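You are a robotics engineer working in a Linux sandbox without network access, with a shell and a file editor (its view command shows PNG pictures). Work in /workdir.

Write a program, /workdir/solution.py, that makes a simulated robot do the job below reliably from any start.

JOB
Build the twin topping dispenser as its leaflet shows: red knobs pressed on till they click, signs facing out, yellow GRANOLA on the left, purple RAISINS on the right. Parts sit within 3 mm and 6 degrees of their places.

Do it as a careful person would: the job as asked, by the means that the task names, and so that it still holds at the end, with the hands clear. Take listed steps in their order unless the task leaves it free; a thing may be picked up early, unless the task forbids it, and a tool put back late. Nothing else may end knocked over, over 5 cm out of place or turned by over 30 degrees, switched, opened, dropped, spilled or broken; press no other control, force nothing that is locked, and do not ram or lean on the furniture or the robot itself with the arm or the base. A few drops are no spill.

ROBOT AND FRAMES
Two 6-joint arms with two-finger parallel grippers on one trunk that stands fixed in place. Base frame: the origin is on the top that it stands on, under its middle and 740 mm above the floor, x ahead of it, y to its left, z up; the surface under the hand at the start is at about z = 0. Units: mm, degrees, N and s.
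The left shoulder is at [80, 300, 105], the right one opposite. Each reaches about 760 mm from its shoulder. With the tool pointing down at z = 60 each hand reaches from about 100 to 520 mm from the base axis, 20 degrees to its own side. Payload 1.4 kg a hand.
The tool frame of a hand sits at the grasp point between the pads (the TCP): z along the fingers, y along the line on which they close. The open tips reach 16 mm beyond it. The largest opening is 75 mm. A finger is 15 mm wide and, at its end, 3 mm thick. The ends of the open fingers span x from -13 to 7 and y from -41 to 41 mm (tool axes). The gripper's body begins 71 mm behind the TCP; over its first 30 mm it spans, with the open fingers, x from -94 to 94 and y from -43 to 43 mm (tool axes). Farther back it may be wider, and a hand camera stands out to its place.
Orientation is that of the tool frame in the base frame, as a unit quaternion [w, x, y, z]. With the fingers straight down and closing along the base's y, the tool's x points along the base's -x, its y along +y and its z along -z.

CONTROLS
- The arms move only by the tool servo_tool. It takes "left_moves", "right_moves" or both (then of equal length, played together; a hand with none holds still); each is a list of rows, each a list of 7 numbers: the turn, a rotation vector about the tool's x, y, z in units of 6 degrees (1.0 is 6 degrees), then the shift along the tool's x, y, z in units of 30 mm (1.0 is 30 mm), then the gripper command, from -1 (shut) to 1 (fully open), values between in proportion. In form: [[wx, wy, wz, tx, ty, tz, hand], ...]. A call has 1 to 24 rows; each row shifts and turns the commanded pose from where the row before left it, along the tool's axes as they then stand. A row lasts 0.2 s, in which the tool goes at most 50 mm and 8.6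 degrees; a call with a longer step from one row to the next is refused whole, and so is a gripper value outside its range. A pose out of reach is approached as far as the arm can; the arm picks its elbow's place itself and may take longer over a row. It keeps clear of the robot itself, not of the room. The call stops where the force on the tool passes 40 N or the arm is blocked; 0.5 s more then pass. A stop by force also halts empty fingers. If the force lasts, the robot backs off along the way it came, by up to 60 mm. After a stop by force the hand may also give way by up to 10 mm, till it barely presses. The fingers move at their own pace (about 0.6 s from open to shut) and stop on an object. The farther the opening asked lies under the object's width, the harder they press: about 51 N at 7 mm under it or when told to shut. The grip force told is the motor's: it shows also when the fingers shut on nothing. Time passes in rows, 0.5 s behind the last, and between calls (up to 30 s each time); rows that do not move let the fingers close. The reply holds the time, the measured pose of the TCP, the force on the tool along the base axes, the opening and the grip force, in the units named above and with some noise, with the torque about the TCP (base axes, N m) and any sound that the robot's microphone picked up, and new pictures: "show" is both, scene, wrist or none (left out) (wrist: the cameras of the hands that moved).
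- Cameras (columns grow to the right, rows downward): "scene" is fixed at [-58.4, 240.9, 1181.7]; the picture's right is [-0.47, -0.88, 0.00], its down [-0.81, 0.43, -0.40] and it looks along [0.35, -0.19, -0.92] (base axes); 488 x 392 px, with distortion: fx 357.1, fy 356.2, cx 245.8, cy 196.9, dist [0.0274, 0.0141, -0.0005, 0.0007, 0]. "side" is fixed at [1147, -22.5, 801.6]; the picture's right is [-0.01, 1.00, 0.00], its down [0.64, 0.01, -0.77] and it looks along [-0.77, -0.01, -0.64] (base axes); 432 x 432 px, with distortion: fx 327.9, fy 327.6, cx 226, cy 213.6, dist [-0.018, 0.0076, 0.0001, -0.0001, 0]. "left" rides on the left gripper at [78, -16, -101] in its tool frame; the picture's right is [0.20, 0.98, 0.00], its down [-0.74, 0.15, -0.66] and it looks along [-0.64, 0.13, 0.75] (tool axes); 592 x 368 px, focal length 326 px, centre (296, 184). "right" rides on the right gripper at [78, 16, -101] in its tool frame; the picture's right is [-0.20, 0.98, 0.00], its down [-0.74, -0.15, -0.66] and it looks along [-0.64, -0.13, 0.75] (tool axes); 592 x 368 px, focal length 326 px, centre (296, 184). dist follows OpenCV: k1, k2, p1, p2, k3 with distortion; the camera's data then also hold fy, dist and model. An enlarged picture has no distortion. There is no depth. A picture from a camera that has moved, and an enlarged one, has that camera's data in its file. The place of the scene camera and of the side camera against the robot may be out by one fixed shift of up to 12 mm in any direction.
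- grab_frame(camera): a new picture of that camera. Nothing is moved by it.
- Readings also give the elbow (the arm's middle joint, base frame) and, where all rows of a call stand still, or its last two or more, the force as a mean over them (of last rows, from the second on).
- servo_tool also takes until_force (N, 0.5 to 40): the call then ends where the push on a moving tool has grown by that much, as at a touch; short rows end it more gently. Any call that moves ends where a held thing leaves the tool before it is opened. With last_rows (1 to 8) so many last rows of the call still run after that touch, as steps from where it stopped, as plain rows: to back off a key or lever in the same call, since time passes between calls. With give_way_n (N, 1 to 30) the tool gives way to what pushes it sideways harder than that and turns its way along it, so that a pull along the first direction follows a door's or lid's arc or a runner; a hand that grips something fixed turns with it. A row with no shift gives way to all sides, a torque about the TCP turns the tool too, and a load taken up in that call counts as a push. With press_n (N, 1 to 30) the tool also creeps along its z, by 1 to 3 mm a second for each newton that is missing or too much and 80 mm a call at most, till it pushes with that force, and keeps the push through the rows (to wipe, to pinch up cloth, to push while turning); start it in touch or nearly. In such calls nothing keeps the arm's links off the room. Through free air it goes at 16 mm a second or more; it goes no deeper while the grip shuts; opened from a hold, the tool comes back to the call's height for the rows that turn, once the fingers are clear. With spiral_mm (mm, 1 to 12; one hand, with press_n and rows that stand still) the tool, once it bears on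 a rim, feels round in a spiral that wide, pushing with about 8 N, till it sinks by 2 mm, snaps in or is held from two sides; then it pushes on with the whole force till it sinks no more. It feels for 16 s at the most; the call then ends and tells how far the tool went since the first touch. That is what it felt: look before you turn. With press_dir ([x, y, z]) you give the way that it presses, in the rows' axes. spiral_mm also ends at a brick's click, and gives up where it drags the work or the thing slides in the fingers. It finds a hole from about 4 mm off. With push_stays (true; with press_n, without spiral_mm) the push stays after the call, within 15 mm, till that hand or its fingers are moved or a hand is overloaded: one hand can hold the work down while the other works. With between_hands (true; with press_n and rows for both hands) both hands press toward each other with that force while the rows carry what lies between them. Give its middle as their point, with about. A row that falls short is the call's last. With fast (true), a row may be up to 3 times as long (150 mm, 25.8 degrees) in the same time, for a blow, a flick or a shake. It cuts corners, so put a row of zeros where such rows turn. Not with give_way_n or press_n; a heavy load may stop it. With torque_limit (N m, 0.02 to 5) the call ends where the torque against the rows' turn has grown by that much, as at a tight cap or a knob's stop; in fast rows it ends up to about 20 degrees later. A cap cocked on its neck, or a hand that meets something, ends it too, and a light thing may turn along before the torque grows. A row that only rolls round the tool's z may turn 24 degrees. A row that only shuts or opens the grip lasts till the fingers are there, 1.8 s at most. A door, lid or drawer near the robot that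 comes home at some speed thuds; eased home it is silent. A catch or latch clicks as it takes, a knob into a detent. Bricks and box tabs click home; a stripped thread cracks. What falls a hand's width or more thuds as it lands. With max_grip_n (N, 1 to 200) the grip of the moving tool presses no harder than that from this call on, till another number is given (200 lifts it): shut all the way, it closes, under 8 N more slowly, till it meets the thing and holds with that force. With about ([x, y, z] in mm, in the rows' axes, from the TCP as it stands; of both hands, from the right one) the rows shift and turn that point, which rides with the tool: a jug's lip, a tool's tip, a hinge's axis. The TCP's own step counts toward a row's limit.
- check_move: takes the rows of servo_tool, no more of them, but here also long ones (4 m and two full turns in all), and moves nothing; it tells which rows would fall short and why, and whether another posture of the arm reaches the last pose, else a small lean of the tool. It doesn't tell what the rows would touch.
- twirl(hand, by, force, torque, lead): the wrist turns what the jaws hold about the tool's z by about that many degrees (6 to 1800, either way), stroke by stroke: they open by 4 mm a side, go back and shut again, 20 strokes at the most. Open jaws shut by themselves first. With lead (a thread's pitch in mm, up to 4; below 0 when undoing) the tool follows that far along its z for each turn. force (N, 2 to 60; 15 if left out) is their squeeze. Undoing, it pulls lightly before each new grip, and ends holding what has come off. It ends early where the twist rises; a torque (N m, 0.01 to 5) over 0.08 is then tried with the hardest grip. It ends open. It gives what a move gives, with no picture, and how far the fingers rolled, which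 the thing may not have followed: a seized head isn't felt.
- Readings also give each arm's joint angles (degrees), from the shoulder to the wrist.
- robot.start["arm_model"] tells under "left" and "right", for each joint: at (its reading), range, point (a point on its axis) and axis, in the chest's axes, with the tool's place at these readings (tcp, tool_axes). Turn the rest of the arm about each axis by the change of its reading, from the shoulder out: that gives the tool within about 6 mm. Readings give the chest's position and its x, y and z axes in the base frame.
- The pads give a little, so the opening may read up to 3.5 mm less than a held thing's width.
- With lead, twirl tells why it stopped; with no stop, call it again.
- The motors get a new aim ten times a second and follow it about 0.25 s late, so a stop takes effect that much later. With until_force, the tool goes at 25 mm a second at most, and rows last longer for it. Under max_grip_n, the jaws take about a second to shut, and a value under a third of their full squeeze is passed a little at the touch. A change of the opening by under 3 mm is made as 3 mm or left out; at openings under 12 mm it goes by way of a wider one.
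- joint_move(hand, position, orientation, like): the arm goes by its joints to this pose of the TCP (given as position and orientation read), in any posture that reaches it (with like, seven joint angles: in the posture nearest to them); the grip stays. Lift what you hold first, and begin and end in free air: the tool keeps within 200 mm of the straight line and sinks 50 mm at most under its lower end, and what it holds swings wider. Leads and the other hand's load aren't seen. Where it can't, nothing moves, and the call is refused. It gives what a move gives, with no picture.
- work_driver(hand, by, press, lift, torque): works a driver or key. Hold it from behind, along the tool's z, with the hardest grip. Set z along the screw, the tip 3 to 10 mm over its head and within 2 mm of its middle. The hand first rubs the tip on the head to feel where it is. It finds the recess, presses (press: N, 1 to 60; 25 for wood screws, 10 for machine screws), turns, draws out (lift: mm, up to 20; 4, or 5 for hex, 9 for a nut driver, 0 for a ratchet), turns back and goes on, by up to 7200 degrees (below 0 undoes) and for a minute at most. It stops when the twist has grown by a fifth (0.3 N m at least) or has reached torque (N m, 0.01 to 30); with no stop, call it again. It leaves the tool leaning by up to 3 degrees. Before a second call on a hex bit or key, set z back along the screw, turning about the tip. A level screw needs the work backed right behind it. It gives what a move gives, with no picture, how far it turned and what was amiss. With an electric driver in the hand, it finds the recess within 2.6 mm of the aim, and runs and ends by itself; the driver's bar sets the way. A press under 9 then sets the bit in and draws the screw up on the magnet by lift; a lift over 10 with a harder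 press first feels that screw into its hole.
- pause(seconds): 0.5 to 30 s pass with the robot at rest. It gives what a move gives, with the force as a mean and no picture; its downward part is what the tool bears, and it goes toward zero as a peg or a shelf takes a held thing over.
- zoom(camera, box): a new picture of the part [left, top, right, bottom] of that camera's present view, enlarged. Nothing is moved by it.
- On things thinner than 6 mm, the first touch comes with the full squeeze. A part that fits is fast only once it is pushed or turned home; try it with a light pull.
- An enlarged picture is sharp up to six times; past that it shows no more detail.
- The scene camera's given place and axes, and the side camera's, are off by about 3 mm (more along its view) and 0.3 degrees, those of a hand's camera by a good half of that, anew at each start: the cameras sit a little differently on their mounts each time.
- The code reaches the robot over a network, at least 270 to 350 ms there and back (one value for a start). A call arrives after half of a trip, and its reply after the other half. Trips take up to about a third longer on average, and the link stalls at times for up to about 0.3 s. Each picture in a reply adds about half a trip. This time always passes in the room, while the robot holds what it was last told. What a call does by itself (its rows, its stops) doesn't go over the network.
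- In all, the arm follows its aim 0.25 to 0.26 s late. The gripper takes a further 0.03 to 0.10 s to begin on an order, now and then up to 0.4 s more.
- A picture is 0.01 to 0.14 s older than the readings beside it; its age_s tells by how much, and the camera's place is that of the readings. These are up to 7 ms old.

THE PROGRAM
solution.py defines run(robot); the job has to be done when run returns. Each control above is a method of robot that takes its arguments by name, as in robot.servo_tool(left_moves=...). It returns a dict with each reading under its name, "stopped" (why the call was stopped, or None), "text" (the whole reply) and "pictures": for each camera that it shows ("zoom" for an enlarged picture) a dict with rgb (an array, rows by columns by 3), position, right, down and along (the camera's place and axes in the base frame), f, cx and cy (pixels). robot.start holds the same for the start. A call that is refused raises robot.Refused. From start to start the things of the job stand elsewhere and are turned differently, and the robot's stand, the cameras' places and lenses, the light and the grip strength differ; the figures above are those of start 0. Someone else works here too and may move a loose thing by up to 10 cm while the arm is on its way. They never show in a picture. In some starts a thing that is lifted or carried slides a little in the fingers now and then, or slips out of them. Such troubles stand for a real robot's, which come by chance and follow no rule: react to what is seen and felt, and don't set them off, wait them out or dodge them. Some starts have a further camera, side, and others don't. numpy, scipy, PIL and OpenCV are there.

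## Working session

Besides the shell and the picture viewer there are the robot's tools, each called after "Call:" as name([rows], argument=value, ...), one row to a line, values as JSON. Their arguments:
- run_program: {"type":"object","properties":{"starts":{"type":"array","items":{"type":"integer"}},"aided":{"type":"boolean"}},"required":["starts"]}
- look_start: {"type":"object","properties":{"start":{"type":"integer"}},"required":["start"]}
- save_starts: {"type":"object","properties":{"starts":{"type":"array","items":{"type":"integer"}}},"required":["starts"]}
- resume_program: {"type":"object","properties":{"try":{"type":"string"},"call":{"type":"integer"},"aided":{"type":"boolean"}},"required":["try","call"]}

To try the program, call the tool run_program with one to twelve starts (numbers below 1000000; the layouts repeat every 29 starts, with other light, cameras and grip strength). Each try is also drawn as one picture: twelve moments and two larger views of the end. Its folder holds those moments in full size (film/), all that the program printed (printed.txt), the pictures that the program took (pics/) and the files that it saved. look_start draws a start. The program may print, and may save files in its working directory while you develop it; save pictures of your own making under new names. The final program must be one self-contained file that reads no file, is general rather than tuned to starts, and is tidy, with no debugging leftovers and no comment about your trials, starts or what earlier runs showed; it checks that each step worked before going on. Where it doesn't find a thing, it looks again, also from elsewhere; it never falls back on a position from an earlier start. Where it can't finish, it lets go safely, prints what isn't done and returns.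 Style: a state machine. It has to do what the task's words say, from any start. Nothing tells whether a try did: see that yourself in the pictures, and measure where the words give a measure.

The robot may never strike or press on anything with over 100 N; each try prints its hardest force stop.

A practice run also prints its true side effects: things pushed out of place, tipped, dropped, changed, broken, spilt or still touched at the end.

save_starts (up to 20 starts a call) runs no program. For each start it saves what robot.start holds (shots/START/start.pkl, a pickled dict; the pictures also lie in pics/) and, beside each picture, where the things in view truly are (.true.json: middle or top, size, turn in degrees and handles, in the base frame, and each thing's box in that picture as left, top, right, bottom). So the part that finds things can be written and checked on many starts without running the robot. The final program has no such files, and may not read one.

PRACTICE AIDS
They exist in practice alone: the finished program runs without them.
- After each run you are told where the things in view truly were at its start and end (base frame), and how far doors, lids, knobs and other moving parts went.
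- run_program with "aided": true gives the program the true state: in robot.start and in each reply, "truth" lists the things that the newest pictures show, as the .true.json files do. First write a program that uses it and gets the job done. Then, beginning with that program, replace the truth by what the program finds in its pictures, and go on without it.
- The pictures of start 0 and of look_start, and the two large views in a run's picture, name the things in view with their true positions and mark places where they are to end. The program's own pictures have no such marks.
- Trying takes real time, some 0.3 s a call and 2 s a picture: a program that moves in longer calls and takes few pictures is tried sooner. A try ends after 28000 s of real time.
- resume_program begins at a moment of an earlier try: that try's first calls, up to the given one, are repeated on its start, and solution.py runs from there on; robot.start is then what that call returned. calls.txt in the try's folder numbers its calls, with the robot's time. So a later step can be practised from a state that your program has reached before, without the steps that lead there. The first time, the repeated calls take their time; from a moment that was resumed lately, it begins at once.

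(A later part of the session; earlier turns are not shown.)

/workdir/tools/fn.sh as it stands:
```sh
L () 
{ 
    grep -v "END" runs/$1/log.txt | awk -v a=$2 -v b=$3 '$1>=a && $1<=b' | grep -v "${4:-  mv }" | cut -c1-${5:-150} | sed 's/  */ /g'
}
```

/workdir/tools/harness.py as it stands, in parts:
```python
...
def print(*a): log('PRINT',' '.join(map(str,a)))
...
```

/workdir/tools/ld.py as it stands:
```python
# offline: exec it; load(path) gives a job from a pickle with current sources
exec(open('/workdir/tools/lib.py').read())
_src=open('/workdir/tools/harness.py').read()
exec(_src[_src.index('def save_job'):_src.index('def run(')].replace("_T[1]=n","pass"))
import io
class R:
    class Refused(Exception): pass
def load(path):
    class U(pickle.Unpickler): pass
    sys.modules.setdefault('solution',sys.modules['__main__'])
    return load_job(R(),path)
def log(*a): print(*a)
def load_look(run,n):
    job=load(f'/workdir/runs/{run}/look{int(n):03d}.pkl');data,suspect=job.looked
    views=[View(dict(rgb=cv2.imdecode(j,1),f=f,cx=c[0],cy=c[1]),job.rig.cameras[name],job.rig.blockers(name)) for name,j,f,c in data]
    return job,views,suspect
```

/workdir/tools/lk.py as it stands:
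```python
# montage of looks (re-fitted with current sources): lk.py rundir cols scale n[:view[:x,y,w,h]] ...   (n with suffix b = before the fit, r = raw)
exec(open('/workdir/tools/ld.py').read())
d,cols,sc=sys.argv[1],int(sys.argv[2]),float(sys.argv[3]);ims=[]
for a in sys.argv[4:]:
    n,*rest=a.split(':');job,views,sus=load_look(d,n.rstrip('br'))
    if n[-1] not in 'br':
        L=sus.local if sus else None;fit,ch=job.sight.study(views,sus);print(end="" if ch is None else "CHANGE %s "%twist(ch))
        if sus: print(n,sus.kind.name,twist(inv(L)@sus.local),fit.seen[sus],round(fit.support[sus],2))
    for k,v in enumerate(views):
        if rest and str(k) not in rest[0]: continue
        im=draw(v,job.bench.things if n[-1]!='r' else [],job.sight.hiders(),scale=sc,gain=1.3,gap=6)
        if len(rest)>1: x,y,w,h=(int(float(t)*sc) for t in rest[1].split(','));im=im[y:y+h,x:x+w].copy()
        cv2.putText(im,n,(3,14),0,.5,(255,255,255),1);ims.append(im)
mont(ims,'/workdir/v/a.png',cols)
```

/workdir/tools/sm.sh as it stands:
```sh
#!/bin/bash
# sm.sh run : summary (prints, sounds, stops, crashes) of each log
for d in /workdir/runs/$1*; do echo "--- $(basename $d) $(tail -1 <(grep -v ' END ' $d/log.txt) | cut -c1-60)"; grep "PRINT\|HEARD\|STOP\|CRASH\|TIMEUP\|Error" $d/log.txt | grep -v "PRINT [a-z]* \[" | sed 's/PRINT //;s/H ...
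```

```bash
cd /workdir; . tools/fn.sh; L 028_start3 303 356 xxx 140 | grep -v "  mv l\|mv l" | head -48; python tools/lk.py 028_start3 3 0.75 18 28 30 | tail -8
```

```text
 303.2 c157 mv r n1 lag [ 0.1 0.2 0.0 0.2 0.1 -0.2] F [ 0.0 -0.6 0.1] gap 27.0
 305.0 c158 mv r n4 lag [ 0.0 0.1 -0.1 -0.0 0.4 0.8] F [ 1.6 0.4 -2.0] gap 27.0
 305.0 c158 == carry pan right st 1 cost 10.3 w 27 [120.0 -25.0 40.0] [ 0.0 -17.0 2.5] cpu 29
 305.0 c159 look23 ri 0.1s d [ 0.3 1.2 -1.0 0.6 0.6 0.1] *113/0.60 
 327.9 c165 mv r n51 lag [ 0.3 0.1 -0.5 2.7 -0.1 1.0] F [-1.3 -1.4 -0.2] gap 27.0
 327.9 c166 look24 ri 0.1s d [ 0.2 0.2 -0.1 0.1 -0.1 -0.0] *112/0.52 
 330.5 c167 mv r n6 lag [-0.2 0.4 0.2 -0.2 -1.2 -1.1] F [-0.4 2.4 -0.1] gap 27.0
 330.5 c167 == line_up pan right st 1 cost 5.5 w 27 [120.0 -25.0 40.0] [0.0 2.0 0.5] cpu 30
 331.8 c168 mv r n2 lag [-0.1 0.2 0.1 0.2 -1.4 1.5] F [0.1 2.7 0.8] gap 27.0
 331.8 c169 CHANGE [-0.2 -0.9 0.5 -0.2 -2.8 -3.6]
 331.8 c169 look25 ri 0.1s d [-0.2 0.2 -0.1 -0.0 -0.3 -0.2] *112/0.46 
 331.8 c169 miss [120.0 -25.0 40.0] 1.72 [-0.5 -0.8 0.3 0.3 -6.6 -5.9]
 331.8 c169 == line_up pan right st 1 cost 5.5 w 27 [120.0 -25.0 40.0] [0.0 2.0 0.5] cpu 30
 336.6 c170 mv r n16 lag [-0.2 0.1 0.0 0.0 -1.7 0.4] F [-1.2 -4.2 -1.8] gap 27.0
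 336.6 c171 look26 ri 0.1s d [-0.3 -0.2 0.1 0.0 0.0 -0.2] *71/0.52 sta 172/0.65
 336.6 c171 miss [ 0.0 -8.0 40.0] 0.47 [-0.6 -0.0 0.4 0.5 -2.5 -0.4]
 336.6 c171 == line_up pan right st 1 cost 5.5 w 27 [120.0 -25.0 40.0] [0.0 2.0 0.5] cpu 30
 339.2 c172 mv r n6 lag [ 0.2 0.1 -0.1 0.2 -0.1 4.0] F [0.5 1.9 1.2] gap 27.0
 340.2 c173 mv r n1 lag [-0.1 0.1 0.2 0.0 -0.7 -0.0] F [ 1.1 5.1 -0.2] gap 27.0
 340.2 c174 CHANGE [-1.8 0.5 0.7 -1.0 -1.5 -2.9]
 340.2 c174 look27 ri 0.1s d [-0.3 0.2 0.2 -0.3 0.0 -0.4] *20/0.57 sta 225/0.70
 340.2 c174 miss [ 0.0 -8.0 10.0] 1.68 [-2.2 0.6 0.9 -0.7 -2.9 -4.2]
 342.8 c175 mv r n5 lag [-0.6 0.3 0.0 -1.3 -1.6 -2.0] F [ 0.0 -2.6 -0.5] gap 27.0
 343.9 c176 mv r n1 lag [ 0.2 -0.0 -0.2 1.2 -0.9 0.2] F [1.4 6.9 0.9] gap 27.0
 343.9 c177 look28 ri 0.1s d [ 0.3 -0.0 0.0 -0.1 0.2 0.3] *21/0.64 sta 218/0.68
 343.9 c177 miss [ 0.0 -8.0 10.0] 0.24 [ 0.4 -0.0 -0.1 -0.5 -0.7 0.1]
 343.9 c177 == insert pan right st 1 cost 5.5 w 27 [120.0 -25.0 40.0] [0.0 2.0 0.5] cpu 31
 346.2 c178 mv r n4 lag [ 0.3 -0.1 0.3 0.7 -0.1 0.7] F [1.1 0.5 0.6] gap 27.0
 348.2 c179 mv r n6 lag [-1.2 0.3 -0.0 -0.4 -5.5 -1.2] F [0.6 9.2 2.6] gap 27.0
 349.4 c180 mv r n1 lag [-0.7 0.0 -0.1 0.5 -3.7 -0.6] F [-0.1 2.0 0.2] gap 27.0
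 350.5 c181 mv r n1 lag [-1.1 0.3 -0.2 -0.1 -4.3 -1.0] F [1.4 9.4 2.6] gap 27.0
 351.6 c182 mv r n1 lag [-1.1 -0.1 -0.2 0.4 -3.9 -0.5] F [0.7 5.8 1.4] gap 27.0
 351.6 c182 == release pan right st 1 cost 5.5 w 27 [120.0 -25.0 40.0] [0.0 2.0 0.5] cpu 31
 353.2 c183 mv r n1 lag [-0.5 -0.1 0.2 -0.4 -1.7 -0.8] F [0.1 2.1 0.4] gap 35.9
 355.0 c184 mv r n5 lag [ 1.9 -1.1 0.1 1.8 8.1 3.1] F [-1.1 -2.8 -1.6] gap 36.2
 355.0 c184 == inspect pan right st 1 cost 5.5 w 27 [120.0 -25.0 40.0] [0.0 2.0 0.5] cpu 31
 355.0 c185 CHANGE [ 0.7 -1.7 -2.9 1.3 -7.7 -8.1]
 355.0 c185 look29 ri 0.1s d [-0.8 -0.1 1.2 0.9 -2.0 1.7] *15/0.64 sta 237/0.67
 355.0 c186 look30 ri 0.1s d [-0.1 -0.0 -0.2 0.3 0.0 0.0] *22/0.72 sta 237/0.67
 355.0 c186 PRINT pan 1: [ -0. -1.7 -1.7 2.4 -10. -6.6]
 355.0 c186 == choose cpu 31
 355.0 c188 == approach pan right st 1 relay cost 20.3 w 2 [ 0.0 0.0 20.0] [0.0 0.0 0.0] cpu 33
18 pan [-0.    0.    0.35  0.03  0.05  0.  ] 106 0.49
28 pan [ 0.26 -0.    0.05 -0.13  0.16  0.34] 21 0.63
30 pan [-0.12 -0.   -0.19  0.35  0.02  0.03] 22 0.73
```

View /workdir/v/a.png

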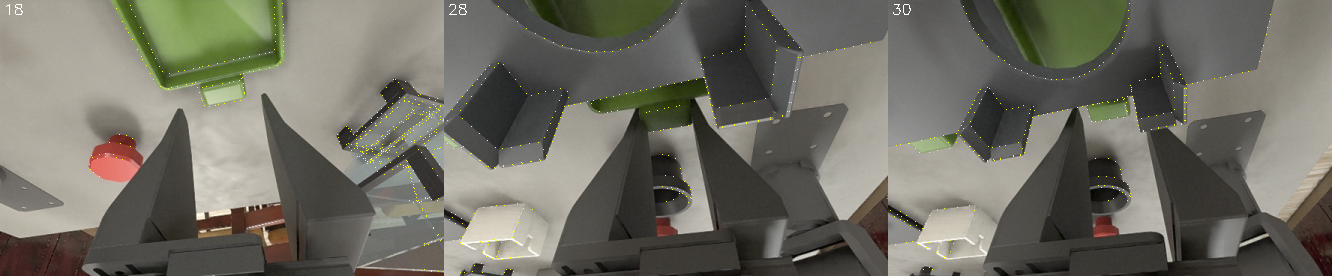

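```bash
cd /workdir; . tools/fn.sh; bash tools/sm.sh 028_start10 16; grep " END " runs/028_start10/log.txt | cut -c14-80 | head -4; grep "look" runs/028_start10/log.txt | grep "pan " | tail -5 | cut -c1-170; ls runs/028_start10/pics | tail -3; grep -n "PRINT pan" runs/028_start10/log.txt
```

```text
--- 028_start10 1666.8 c960    mv r n14 lag [-1.0  0.8 -0.2 -0.0 -2.6 -5.5] 
 195 pan 0: [ 0.7 0.3 0.6 -0.2 0.2 1.1]| 335 pan 1: [ 0. -0.1 -0.2 0.8 2.2 0.2]| 399 chute 0: [-0. 0.1 0. 0.3 0.2 -0.1]| 439 chute 1: [ 0.1 0.1 -0. -0.3 -1.3 -0.1]| 485 housing 1: [ 0. 0. 0.2 -0.7 0.3 -0.3]| 546 housing 0: [-0.2 -0.1 0.1 -0.3 -0.3 -0.2]| 593 wheel 0: [-0.1 -0. -0.6 -0.5 1. -0.2]| 639 wheel 1: [-0.2 0. -0.6 1.1 -1. -0.5]| 735 snap| 886 snap| 957 carry: the hopper isn't where it was| 989 carry: the hopper isn't where it was|1016 carry: the hopper isn't where it was|1048 survey: the move stopped: out of reach|1105 carry: the hopper isn't where it was|1143 carry: the hopper isn't where it was|
ND pan 0 [-0.5 -0.0  0.3] 0.6
ND pan 1 [0.6 2.0 0.5] 1.0
ND wheel 1 [ 0.5 -0.8 -0.2] 0.8
ND wheel 0 [ 0.1 -0.7 -0.9] 0.9
 863.0 c521   look98 ri 0.2s d [ 0.0 -0.0 -0.2 -0.1  0.0  0.0] *201/0.43 pan 67/0.35
1079.8 c653   look112 ri 0.3s d [-0.0  0.0  0.0 -0.0  0.0  0.0] *704/0.22 sta 223/0.50 pan 64/0.19 hou 27/0.36 cov 95/0.34
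1079.8 c655   look113 ri+si+sc 0.5s d [ 0.0  0.0  0.1 -0.1 -0.1  0.0] *2092/0.24 sta 245/0.51 pan 64/0.19 cov 95/0.34
1089.5 c661   look114 ri 0.3s d [-0.1 -0.0 -0.2  0.2 -0.2  0.0] *896/0.21 sta 240/0.53 pan 67/0.20 hou 33/0.27 cov 95/0.23
1089.5 c662   look115 ri+si 0.4s d [-0.0  0.0 -0.2  0.5 -0.3  0.4] *2035/0.23 sta 246/0.54 pan 67/0.20 cov 95/0.23
989_zoom.png
995_right.json
995_right.png
18: 101.2 c36 PRINT pan [107.  92.]
19: 101.2 c36 PRINT pan [39. 31.]
80: 195.0 c86 PRINT pan 0: [ 0.7  0.3  0.6 -0.2  0.2  1.1]
167: 335.3 c165 PRINT pan 1: [ 0.  -0.1 -0.2  0.8  2.2  0.2]
```

```bash
cd /workdir; . tools/fn.sh; L 028_start10 176 196 xxx 130 | grep -v "mv l" | head -24;  grep "look" runs/028_start10/log.txt | grep "pan " | awk '{for(i=1;i<=NF;i++) if($i=="pan") printf "%s:%s:%s ",$1,$3,$(i+1)}'; echo; python tools/lk.py 028_start10 3 0.75 113:1 9
```

```text
 176.5 c69 mv r n2 lag [-0.2 -0.4 0.2 0.0 -1.2 0.5] F [-0.7 2.0 -0.6] gap 27.1
 176.5 c71 look8 ri+sc 0.2s d [-0.1 -0.3 0.2 -0.4 -0.2 -0.0] *279/0.54 sta 251/0.54
 176.5 c71 miss [-120.0 -25.0 40.0] 1.00 [-0.3 -0.4 0.1 -2.0 -1.2 -1.7]
 176.5 c71 == line_up pan right st 0 cost 3.1 w 27 [-120.0 -25.0 40.0] [0.0 2.0 0.5] cpu 27
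 182.6 c72 mv r n20 lag [ 0.2 -0.2 0.0 -1.3 -1.0 0.4] F [0.0 4.4 0.4] gap 27.1
 182.6 c75 look9 ri+sc+si 0.3s d [ 0.5 0.2 -0.3 0.2 0.2 0.9] *215/0.54 sta 1103/0.52
 182.6 c75 miss [ 0.0 -8.0 40.0] 1.10 [ 0.8 -0.1 -0.9 1.0 2.9 3.6]
 182.6 c75 == line_up pan right st 0 cost 3.1 w 27 [-120.0 -25.0 40.0] [0.0 2.0 0.5] cpu 27
 186.6 c76 mv r n6 lag [-0.3 0.0 0.3 -0.7 -0.4 -0.4] F [-0.3 0.3 -0.5] gap 27.1
 186.6 c79 look10 ri+sc+si 0.2s d [ 0.6 0.4 -0.1 -0.0 0.1 0.4] *253/0.56 sta 1054/0.53
 186.6 c79 miss [ 0.0 -8.0 10.0] 0.52 [ 0.8 0.7 -0.4 -0.1 0.5 0.9]
 186.6 c79 == insert pan right st 0 cost 3.1 w 27 [-120.0 -25.0 40.0] [0.0 2.0 0.5] cpu 28
 189.9 c80 mv r n3 lag [-0.2 -0.0 0.2 -0.8 -0.0 -0.8] F [-1.6 1.4 0.8] gap 27.1
 191.6 c81 mv r n4 lag [-0.3 -0.1 0.2 0.5 -0.6 -0.6] F [-2.1 2.7 -0.1] gap 27.1
 191.6 c81 == release pan right st 0 cost 3.1 w 27 [-120.0 -25.0 40.0] [0.0 2.0 0.5] cpu 28
 193.2 c82 mv r n1 lag [ 0.0 0.1 0.2 -0.3 0.9 0.1] F [-0.9 -1.3 -0.3] gap 36.0
 195.0 c83 mv r n5 lag [ 0.0 -0.1 0.0 -1.1 -1.0 -0.5] F [ 0.4 -0.2 -2.2] gap 36.0
 195.0 c83 == inspect pan right st 0 cost 3.1 w 27 [-120.0 -25.0 40.0] [0.0 2.0 0.5] cpu 28
 195.0 c86 look11 ri+sc+si 0.3s d [ 0.7 0.3 0.6 -0.2 0.2 1.1] *204/0.48 sta 1150/0.51
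 195.0 c86 PRINT pan 0: [ 0.7 0.3 0.6 -0.2 0.2 1.1]
 195.0 c86 == choose cpu 28
 195.0 c88 == approach pan right st 1 relay cost 8.8 w 2 [ 0.0 0.0 20.0] [0.0 0.0 0.0] cpu 29
399.6:look38:39/0.34 429.7:look44:33/0.32 439.3:look45:122/0.34 485.7:look52:42/0.24 631.0:look72:29/0.17 639.5:look73:63/0.16 652.8:look74:32/0.19 756.3:look86:34/0.16 845.2:look96:96/0.36 849.7:look97:111/0.34 863.0:look98:67/0.35 1079.8:look112:64/0.19 1079.8:look113:64/0.19 1089.5:look114:67/0.20 1089.5:look115:67/0.20 
113 hopper [ 0.    0.    0.13 -0.08 -0.13  0.01] 2092 0.24
9 pan [ 0.5   0.21 -0.26  0.25  0.19  0.94] 215 0.54
```

View /workdir/runs/028_start10/film.png

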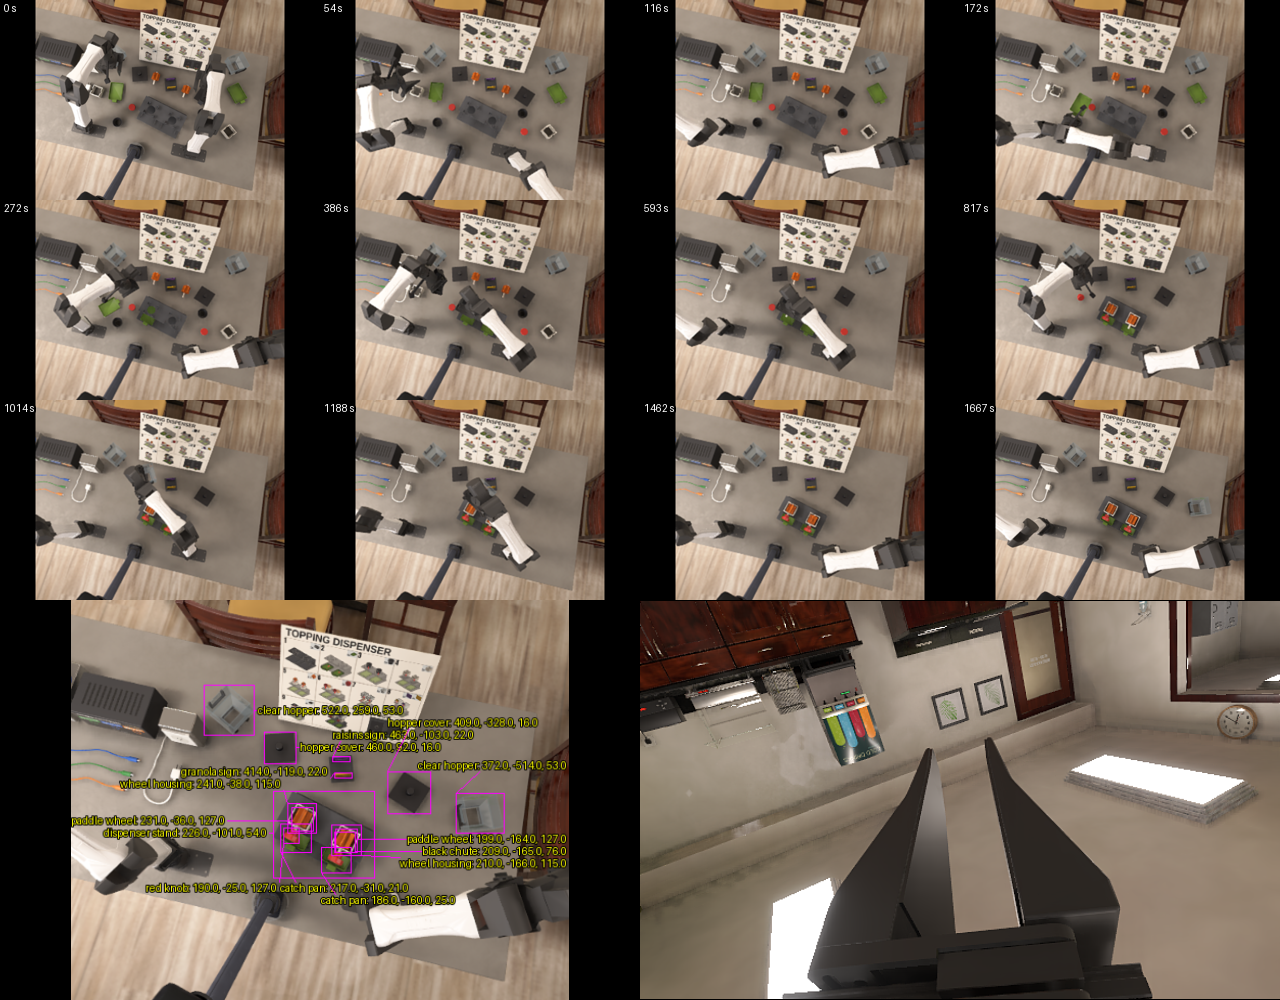

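```bash
cd /workdir; . tools/fn.sh; L 028_start10 312 336 xxx 130 | grep -v "mv l" | head -24; n=$(L 028_start10 335 336 | grep -o "look[0-9]*" | head -1 | tr -d look); python tools/lk.py 028_start10 3 0.75 $((n-1)) $n 52
```

```text
 315.4 c150 look27 le+sc 0.1s d [-0.2 -0.0 -0.1 0.1 -0.1 -0.1] *182/0.62 sta 513/0.60
 315.4 c150 miss [-120.0 -25.0 40.0] 1.89 [-1.8 0.0 -0.4 -2.6 -3.9 -5.8]
 315.4 c150 == line_up pan left st 1 cost 2.5 w 27 [-120.0 -25.0 40.0] [0.0 2.0 0.5] cpu 35
 322.3 c154 look28 le+sc 0.1s d [ 0.1 0.1 -0.2 0.2 -0.2 -0.3] *185/0.58 sta 544/0.53
 322.3 c154 miss [ 0.0 -8.0 40.0] 1.90 [-1.3 -0.2 0.2 0.2 -3.1 -6.3]
 322.3 c154 == line_up pan left st 1 cost 2.5 w 27 [-120.0 -25.0 40.0] [0.0 2.0 0.5] cpu 35
 325.4 c157 look29 le+sc 0.1s d [ 0.0 0.1 -0.1 0.1 -0.0 -0.2] *178/0.60 sta 606/0.50
 325.4 c157 miss [ 0.0 -8.0 10.0] 0.22 [ 0.2 -0.0 -0.4 -0.0 1.3 -0.4]
 325.4 c157 == insert pan left st 1 cost 2.5 w 27 [-120.0 -25.0 40.0] [0.0 2.0 0.5] cpu 35
 331.9 c161 == release pan left st 1 cost 2.5 w 27 [-120.0 -25.0 40.0] [0.0 2.0 0.5] cpu 35
 335.3 c163 == inspect pan left st 1 cost 2.5 w 27 [-120.0 -25.0 40.0] [0.0 2.0 0.5] cpu 35
 335.3 c165 look30 le+sc 0.2s d [ 0.0 -0.1 -0.2 0.8 2.2 0.2] *159/0.56 sta 731/0.51
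 335.3 c165 PRINT pan 1: [ 0. -0.1 -0.2 0.8 2.2 0.2]
 335.3 c165 == choose cpu 36
 335.3 c167 == approach chute right st 0 cost 1.4 w 57 [ 0.0 0.0 62.0] [ 0.0 0.0 16.0] cpu 36
29 pan [ 0.01  0.08 -0.06  0.06 -0.04 -0.19] 178 0.6
30 pan [-0.01 -0.11 -0.17  0.77  2.2   0.26] 159 0.56
52 housing [ 0.04  0.03  0.22 -0.66  0.3  -0.3 ] 466 0.62
```

View /workdir/v/a.png

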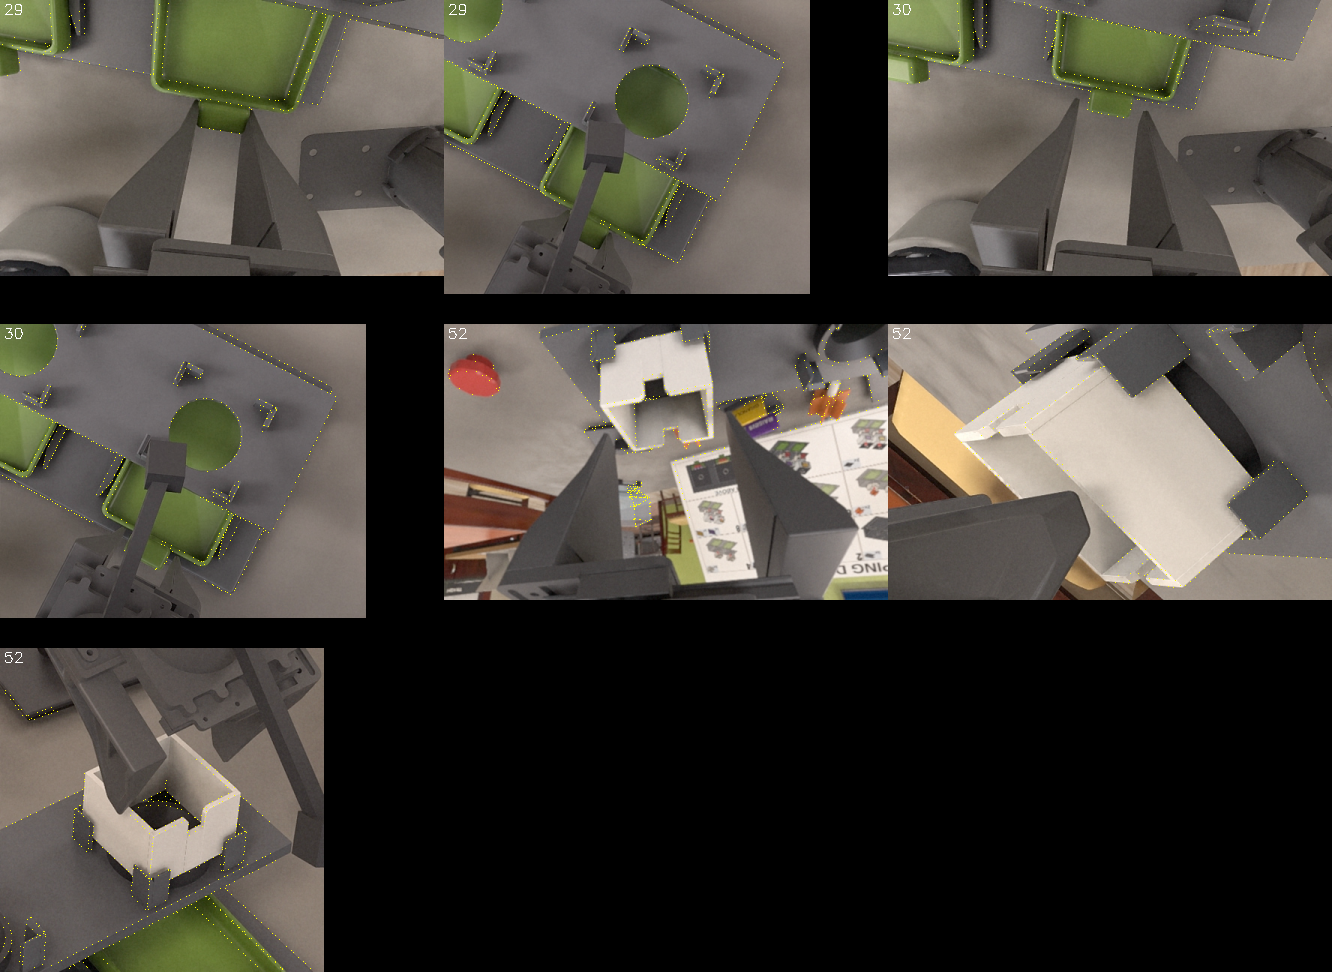

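```bash
cd /workdir; . tools/fn.sh; L 028_start7 128 160 xxx 130 | head -30; echo ...; L 028_start7 244 318 "  mv \|== line" 130 | head -24
```

```text
 128.5 c51 mv r n22 lag [ 0.6 0.1 -0.1 1.1 0.1 -1.5] F [-2.4 0.9 -5.1] gap 75.0
 132.7 c52 mv r n17 lag [ 0.1 -0.0 -0.2 -1.6 0.5 -1.5] F [ 1.7 0.7 -2.6] gap 75.0
 144.2 c54 mv l n46 lag [-0.7 -0.1 0.1 1.0 -2.7 0.6] F [-0.8 -4.3 0.8] gap 27.0
 145.2 c55 mv l n1 lag [-0.3 -0.1 0.1 -0.4 -0.0 1.7] F [-1.0 2.9 -1.6] gap 27.0
 145.2 c56 look4 le 0.2s d [-0.6 0.3 -0.1 -0.0 -0.1 -0.3] *45/0.54 sta 266/0.61
 148.5 c57 mv l n9 lag [ 0.2 -0.2 0.3 -0.2 2.3 0.1] F [-0.3 0.1 -0.8] gap 27.0
 148.5 c57 == line_up pan left st 0 cost 0.7 w 27 [120.0 -25.0 40.0] [0.0 2.0 0.5] cpu 17
 149.8 c58 mv l n2 lag [ 0.0 -0.4 0.0 0.3 1.0 2.4] F [ 1.0 -3.0 0.9] gap 27.0
 149.8 c60 look5 le+sc 0.2s d [-0.0 0.0 0.0 0.0 -0.3 0.1] *45/0.52 sta 625/0.58
 149.8 c60 miss [120.0 -25.0 40.0] 0.95 [-0.4 0.2 -0.0 1.2 -0.4 -3.2]
 149.8 c60 == line_up pan left st 0 cost 0.7 w 27 [120.0 -25.0 40.0] [0.0 2.0 0.5] cpu 17
 155.6 c61 mv l n19 lag [-0.1 -0.1 -0.2 -0.4 1.5 1.7] F [-1.0 -1.5 0.3] gap 27.0
 155.6 c63 look6 le+sc 0.2s d [-0.0 0.1 -0.3 0.3 -0.0 0.0] *39/0.49 sta 675/0.55
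 155.6 c63 miss [ 0.0 -8.0 40.0] 0.67 [-0.2 0.3 -0.1 1.3 -0.0 -1.1]
 155.6 c63 == line_up pan left st 0 cost 0.7 w 27 [120.0 -25.0 40.0] [0.0 2.0 0.5] cpu 17
 158.8 c64 mv l n6 lag [ 0.3 -0.0 0.2 -0.3 1.2 0.5] F [-0.1 -0.3 0.6] gap 27.0
 159.9 c65 mv l n1 lag [-0.5 -0.2 -0.2 0.2 0.2 1.0] F [ 0.6 1.6 -0.9] gap 27.0
...
 246.4 c160 look26 le+sc 0.1s d [-0.1 0.1 -0.0 0.0 -0.1 0.0] *45/0.52 sta 572/0.55
 246.4 c160 miss [ 0.0 -10.0 10.0] 0.35 [-0.2 0.4 0.1 -0.6 1.6 -1.0]
 246.4 c160 == insert pan left st 0 cost 0.7 w 27 [120.0 -25.0 40.0] [0.0 2.0 0.5] cpu 21
 250.0 c164 look27 le+sc 0.2s d [ 0.1 0.0 0.1 -0.1 0.0 0.1] *45/0.55 sta 584/0.57
 250.0 c164 == withdraw pan left st 0 cost 0.7 w 27 [120.0 -25.0 40.0] [0.0 2.0 0.5] cpu 22
 252.7 c165 PRINT withdraw: the pan doesn't go in
 252.7 c165 == recover pan left st 0 cost 0.7 w 27 [120.0 -25.0 40.0] [0.0 2.0 0.5] cpu 22
 255.5 c167 == survey cpu 22
 269.2 c179 == carry pan left st 0 cost 0.7 w 27 [120.0 -25.0 40.0] [0.0 2.0 0.5] cpu 23
 269.2 c180 CHANGE [ -7.7 -1.5 -0.2 1.0 7.5 -14.6]
 269.2 c180 look28 le 0.1s d [ 0.2 0.0 -0.2 0.2 -0.0 -0.2] *45/0.29 
 269.2 c180 CHANGE [ -7.7 -1.5 -0.2 1.0 7.5 -14.6]
 269.2 c180 look29 le 0.0s d [ 0.2 0.0 -0.2 0.2 -0.0 -0.2] *45/0.29 
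 289.6 c185 CHANGE [ 4.3 -0.3 0.0 0.2 -0.2 5.5]
 289.6 c185 look30 le 0.1s d [ 0.1 -0.1 -0.1 0.2 -0.3 0.1] *44/0.31 sta 207/0.60
 289.6 c186 CHANGE [11.6 0.7 1.5 -2.4 0.8 11.5]
 289.6 c186 look31 le+si 0.2s d [ 0.7 -0.3 -1.9 2.5 0.2 0.7] *105/0.29 sta 264/0.59
 296.2 c190 look32 le+sc 0.2s d [-0.1 0.1 0.5 -0.7 0.1 -0.0] *47/0.57 sta 554/0.58
 296.2 c190 miss [120.0 -25.0 18.0] 0.88 [ 0.1 0.6 0.5 0.3 -1.2 -3.0]
 302.2 c193 look33 le+si 0.1s d [-0.1 0.5 -0.3 0.7 -0.2 0.2] *84/0.52 sta 395/0.50
 302.2 c193 miss [ 0.0 -8.0 18.0] 0.54 [-0.6 0.9 -0.1 0.9 -0.6 -0.1]
 306.9 c198 look34 le+si 0.1s d [-0.1 0.0 -0.1 0.3 -0.2 -0.1] *82/0.55 sta 361/0.53
 306.9 c198 miss [ 0.0 -8.0 10.0] 0.19 [-0.3 -0.1 0.0 0.1 -0.4 -0.5]
 306.9 c198 == insert pan left st 0 cost 4.6 w 27 [120.0 -25.0 18.0] [0.0 2.0 0.5] cpu 26
```

```bash
cd /workdir; . tools/fn.sh; bash tools/sm.sh 028_start0 24; t=$(grep "hasn't snapped" runs/028_start0/log.txt | head -1 | awk '{print $1}'); L 028_start0 $(python -c "print($t-52)") $(python -c "print($t+1)") xxx 130 | head -44
```

```text
--- 028_start0 1576.7 c1219 TIMEUP
 119 STOP stopped in row 5 (left hand): the held thing left the tool; the commanded pose is now the measured o| 119 grasp: the move stopped: stopped in row 5 (left hand): the held thing left the tool; the commanded pose i| 131 carry: the pan isn't where it was| 185 carry: the left arm is held back| 227 set_down: the left arm is held back| 254 set_down: the left arm is held back| 310 approach: the leaflet isn't where it was| 403 pan 1: [ 0.3 -0.2 0.3 1.4 0.3 0.5]| 508 pan 0: [ 0.7 0.7 -1.3 0.3 -3.3 1.9]| 589 pan 0: [ 0.1 -1.2 -0.8 -0.5 -0.3 0.1]| 661 chute 1: [-0.1 -0.1 0. -0. 0.3 -0.1]| 710 chute 0: [-0.1 0. -0. 0.1 -0.2 -0.2]| 748 housing 0: [ 0. 0.3 0.2 0.2 -0.2 -0.2]| 794 housing 1: [-0. -0.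 -0. -0.7 -0.9 -0.1]| 845 wheel 0: [ 0.1 -0. -0.2 -0.6 0.6 -0.2]| 893 wheel 1: [-0.1 -0. 0.2 0.6 -0.9 -0.4]| 974 snap|1099 press: the knob hasn't snapped|1158 press: the knob hasn't snapped|1208 press: the knob hasn't snapped|1262 press: the knob hasn't snapped|1314 press: the knob hasn't snapped|1364 press: the knob hasn't snapped|1418 press: the knob hasn't snapped|
1048.3 c700 mv r n1 lag [ 0.1 0.0 -0.2 0.6 -0.1 0.5] F [-0.6 0.4 -0.2] gap 40.6
1048.3 c703 look120 ri+si+le 0.4s d [-0.1 -0.2 -0.4 0.1 -0.1 -0.0] *172/0.58 sta 466/0.58
1048.3 c703 miss [ 0.0 -18.0 0.0] 0.96 [ 0.0 0.0 0.0 0.7 -0.3 -1.2]
1051.4 c704 mv r n2 lag [-0.2 -0.2 0.1 -0.0 -0.8 -1.0] F [ 0.6 0.9 -4.0] gap 40.6
1052.4 c705 mv r n1 lag [ 0.3 0.1 0.0 -0.6 0.6 0.5] F [-0.8 0.3 1.7] gap 40.6
1053.5 c706 mv r n1 lag [ 0.1 -0.1 -0.0 -0.0 0.2 -0.1] F [ 1.5 -3.3 -0.4] gap 40.6
1053.5 c709 look121 ri+si+le 0.3s d [-0.0 -0.1 -0.3 0.0 -0.0 -0.0] *172/0.59 sta 461/0.58
1053.5 c709 miss [ 0.0 -18.0 0.0] 0.48 [-0.1 0.0 0.1 0.0 -0.7 -0.6]
1053.5 c709 == insert knob right st 1 cost 2.3 w 41 [ 0.0 -32.0 0.0] [ 0.0 -4.0 0.0] cpu 82
1057.0 c710 mv r n4 lag [ 0.1 -0.0 0.0 -0.1 0.5 -0.3] F [-1.2 1.5 -0.4] gap 40.6
1058.6 c711 mv r n3 lag [-0.1 0.0 0.1 0.4 0.1 -0.3] F [-2.6 2.7 -1.7] gap 40.6
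1058.6 c711 == brace knob right st 1 cost 2.3 w 41 [ 0.0 -32.0 0.0] [ 0.0 -4.0 0.0] cpu 82
1064.4 c713 mv l n22 lag [ 0.1 0.3 0.0 0.4 -0.6 -0.8] F [0.4 0.3 1.2] gap 0.0
1064.4 c714 look122 le 0.2s d [-0.0 -0.0 -0.0 0.0 0.0 -0.0] *209/0.51 whe 46/0.23
1067.1 c715 mv l n6 lag [ 0.2 0.3 -0.0 0.3 -0.2 -2.7] F [-0.9 1.0 4.3] gap 0.0
1069.2 c717 mv l n4 lag [ 3.4 0.7 -0.2 -0.6 8.1 -17.8] F [ 1.1 0.1 11.1] gap 0.0
1071.5 c719 mv l n5 lag [ 8.2 1.4 -0.6 -1.3 21.1 -37.6] F [ 0.1 1.7 19.3] gap 0.0
1073.6 c721 mv l n4 lag [ 11.4 1.3 -1.0 -0.6 30.9 -48.9] F [ 0.2 -0.1 25.3] gap 0.0
1073.6 c721 == press knob right st 1 cost 2.3 w 41 [ 0.0 -32.0 0.0] [ 0.0 -4.0 0.0] cpu 82
1075.6 c723 mv r n4 lag [-1.4 -0.5 -1.5 3.9 -7.7 -5.3] F [-1.9 -0.4 4.6] gap 40.6
1077.5 c725 mv r n4 lag [ -4.0 -1.1 -3.9 10.4 -17.7 -14.0] F [-5.7 3.9 3.8] gap 40.6
1079.2 c727 mv r n3 lag [ -5.6 -1.5 -4.8 13.7 -24.0 -18.3] F [-7.6 2.7 6.2] gap 40.6
1081.0 c729 mv r n3 lag [ -7.0 -1.7 -6.1 16.8 -31.1 -22.9] F [-6.2 5.9 6.7] gap 40.6
1082.8 c731 mv r n3 lag [ -8.0 -2.1 -7.3 18.8 -36.9 -25.3] F [-8.7 4.0 8.0] gap 40.6
1084.5 c733 mv r n3 lag [ -9.2 -2.3 -8.7 21.8 -42.7 -28.1] F [-14.9 3.1 9.3] gap 40.6
1086.0 c735 mv r n2 lag [ -9.5 -2.6 -9.9 24.3 -46.5 -28.8] F [-16.1 4.2 8.5] gap 40.6
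1087.8 c737 mv r n3 lag [-10.9 -3.1 -11.1 26.7 -53.3 -32.3] F [-16.4 4.9 11.5] gap 40.6
1089.6 c739 mv r n3 lag [-12.6 -3.4 -12.3 28.9 -60.3 -37.4] F [-19.6 4.2 11.5] gap 40.6
1091.4 c741 mv r n3 lag [-13.8 -3.9 -13.5 30.7 -67.6 -39.1] F [-23.4 -0.3 15.0] gap 40.6
1093.1 c743 mv r n3 lag [-14.3 -4.0 -14.4 32.7 -71.5 -39.6] F [-24.4 1.6 15.6] gap 40.6
1095.8 c744 mv r n9 lag [-0.2 0.2 -0.4 1.4 -2.9 -1.3] F [ 1.2 -0.7 -0.3] gap 40.6
1097.8 c745 mv l n6 lag [ 0.5 0.3 0.1 0.7 0.7 -2.8] F [-1.2 1.1 -0.6] gap 0.0
1099.7 c746 mv l n5 lag [ 0.3 0.4 0.0 -1.6 1.3 0.3] F [-0.3 0.0 -2.8] gap 0.0
1099.7 c746 PRINT press: the knob hasn't snapped
1099.7 c749 look123 ri+le+sc 0.3s d [ 0.2 0.2 -0.2 -0.0 0.1 -0.1] *119/0.64 whe 225/0.23 sta 641/0.48
1099.7 c749 == withdraw knob right st 1 cost 2.3 w 41 [ 0.0 -32.0 0.0] [ 0.0 -4.0 0.0] cpu 83
```

```bash
cd /workdir; . tools/fn.sh; L 028_start0 1099 1112 xxx 130 | head -12; python tools/lk.py 028_start0 3 0.75 121 123; cp v/a.png v/b.png; L 028_start7 159 168 xxx 130 | head; python tools/lk.py 028_start7 3 0.75 26 27:0 28 31;  python - <<'E'
import cv2,numpy as np
a,b=cv2.imread('/workdir/v/b.png'),cv2.imread('/workdir/v/a.png');w=max(a.shape[1],b.shape[1])
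cv2.imwrite('/workdir/v/a.png',np.vstack([np.pad(x,((0,0),(0,w-x.shape[1]),(0,0))) for x in (a,b)]))
E
```

```text
1099.7 c746 mv l n5 lag [ 0.3 0.4 0.0 -1.6 1.3 0.3] F [-0.3 0.0 -2.8] gap 0.0
1099.7 c746 PRINT press: the knob hasn't snapped
1099.7 c749 look123 ri+le+sc 0.3s d [ 0.2 0.2 -0.2 -0.0 0.1 -0.1] *119/0.64 whe 225/0.23 sta 641/0.48
1099.7 c749 == withdraw knob right st 1 cost 2.3 w 41 [ 0.0 -32.0 0.0] [ 0.0 -4.0 0.0] cpu 83
1103.2 c750 mv r n4 lag [ 0.1 0.1 -0.1 -0.8 -1.6 1.2] F [ 0.8 -1.4 -0.3] gap 40.6
1103.2 c750 == line_up knob right st 1 cost 2.3 w 41 [ 0.0 -32.0 0.0] [ 0.0 -4.0 0.0] cpu 83
1104.2 c751 mv r n1 lag [ 0.3 0.1 -0.1 -0.2 -1.6 0.3] F [ 0.2 0.8 -1.5] gap 40.6
1105.3 c752 mv r n1 lag [-0.0 -0.1 -0.1 -0.0 0.2 0.8] F [-0.4 0.8 0.1] gap 40.6
1106.4 c753 mv r n1 lag [-0.0 -0.1 -0.1 0.6 -0.0 -1.9] F [ 0.1 1.1 -2.1] gap 40.6
1106.4 c756 look124 ri+le+sc 0.3s d [-0.1 -0.1 -0.2 0.0 0.0 -0.1] *112/0.67 whe 225/0.25 sta 616/0.48
1106.4 c756 miss [ 0.0 -18.0 0.0] 1.09 [ 0.1 -0.0 -0.0 0.2 -1.4 1.4]
1109.3 c757 mv r n1 lag [-0.1 0.2 0.0 0.1 0.3 -0.9] F [ 0.1 -1.2 0.7] gap 40.6
121 knob [-0.02 -0.08 -0.35  0.04 -0.03 -0.02] 172 0.59
123 knob [ 0.15  0.26 -0.2  -0.03  0.14 -0.11] 120 0.64
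 159.9 c65 mv l n1 lag [-0.5 -0.2 -0.2 0.2 0.2 1.0] F [ 0.6 1.6 -0.9] gap 27.0
 160.9 c66 mv l n1 lag [ 0.1 -0.0 0.3 -0.3 0.2 1.2] F [ 0.8 -0.9 -0.5] gap 27.0
 160.9 c68 look7 le+sc 0.2s d [-0.1 0.0 0.0 0.0 -0.2 -0.1] *45/0.54 sta 593/0.53
 160.9 c68 miss [ 0.0 -8.0 10.0] 0.33 [-0.2 -0.0 -0.2 0.4 -0.1 -1.1]
 160.9 c68 == insert pan left st 0 cost 0.7 w 27 [120.0 -25.0 40.0] [0.0 2.0 0.5] cpu 17
 163.5 c69 mv l n3 lag [ 0.2 -0.1 -0.1 0.4 0.9 -2.5] F [-0.4 -0.4 3.1] gap 27.0
 164.5 c70 mv l n1 lag [ 0.2 0.0 -0.0 -0.5 0.6 -2.5] F [-1.1 -0.9 4.2] gap 27.0
 164.5 c72 look8 le+sc 0.2s d [ 0.0 -0.0 0.1 -0.1 -0.2 0.1] *45/0.56 sta 571/0.52
 164.5 c72 == withdraw pan left st 0 cost 0.7 w 27 [120.0 -25.0 40.0] [0.0 2.0 0.5] cpu 17
 167.1 c73 mv l n3 lag [-0.1 0.1 -0.1 -0.7 -0.3 2.2] F [-0.2 -0.1 -2.5] gap 27.0
26 pan [-0.13  0.07 -0.03  0.02 -0.07  0.02] 45 0.52
27 pan [ 0.06  0.05  0.05 -0.08  0.02  0.1 ] 45 0.55
CHANGE [-1.46 -1.02  0.14  0.02  5.4   7.73] 28 pan [ 0.15  0.1  -0.19  0.24 -0.05 -0.26] 45 0.3
CHANGE [11.6   0.95  1.78 -2.73  0.84 11.45] 31 pan [ 0.66 -0.38 -1.92  2.56  0.26  0.74] 105 0.29
```

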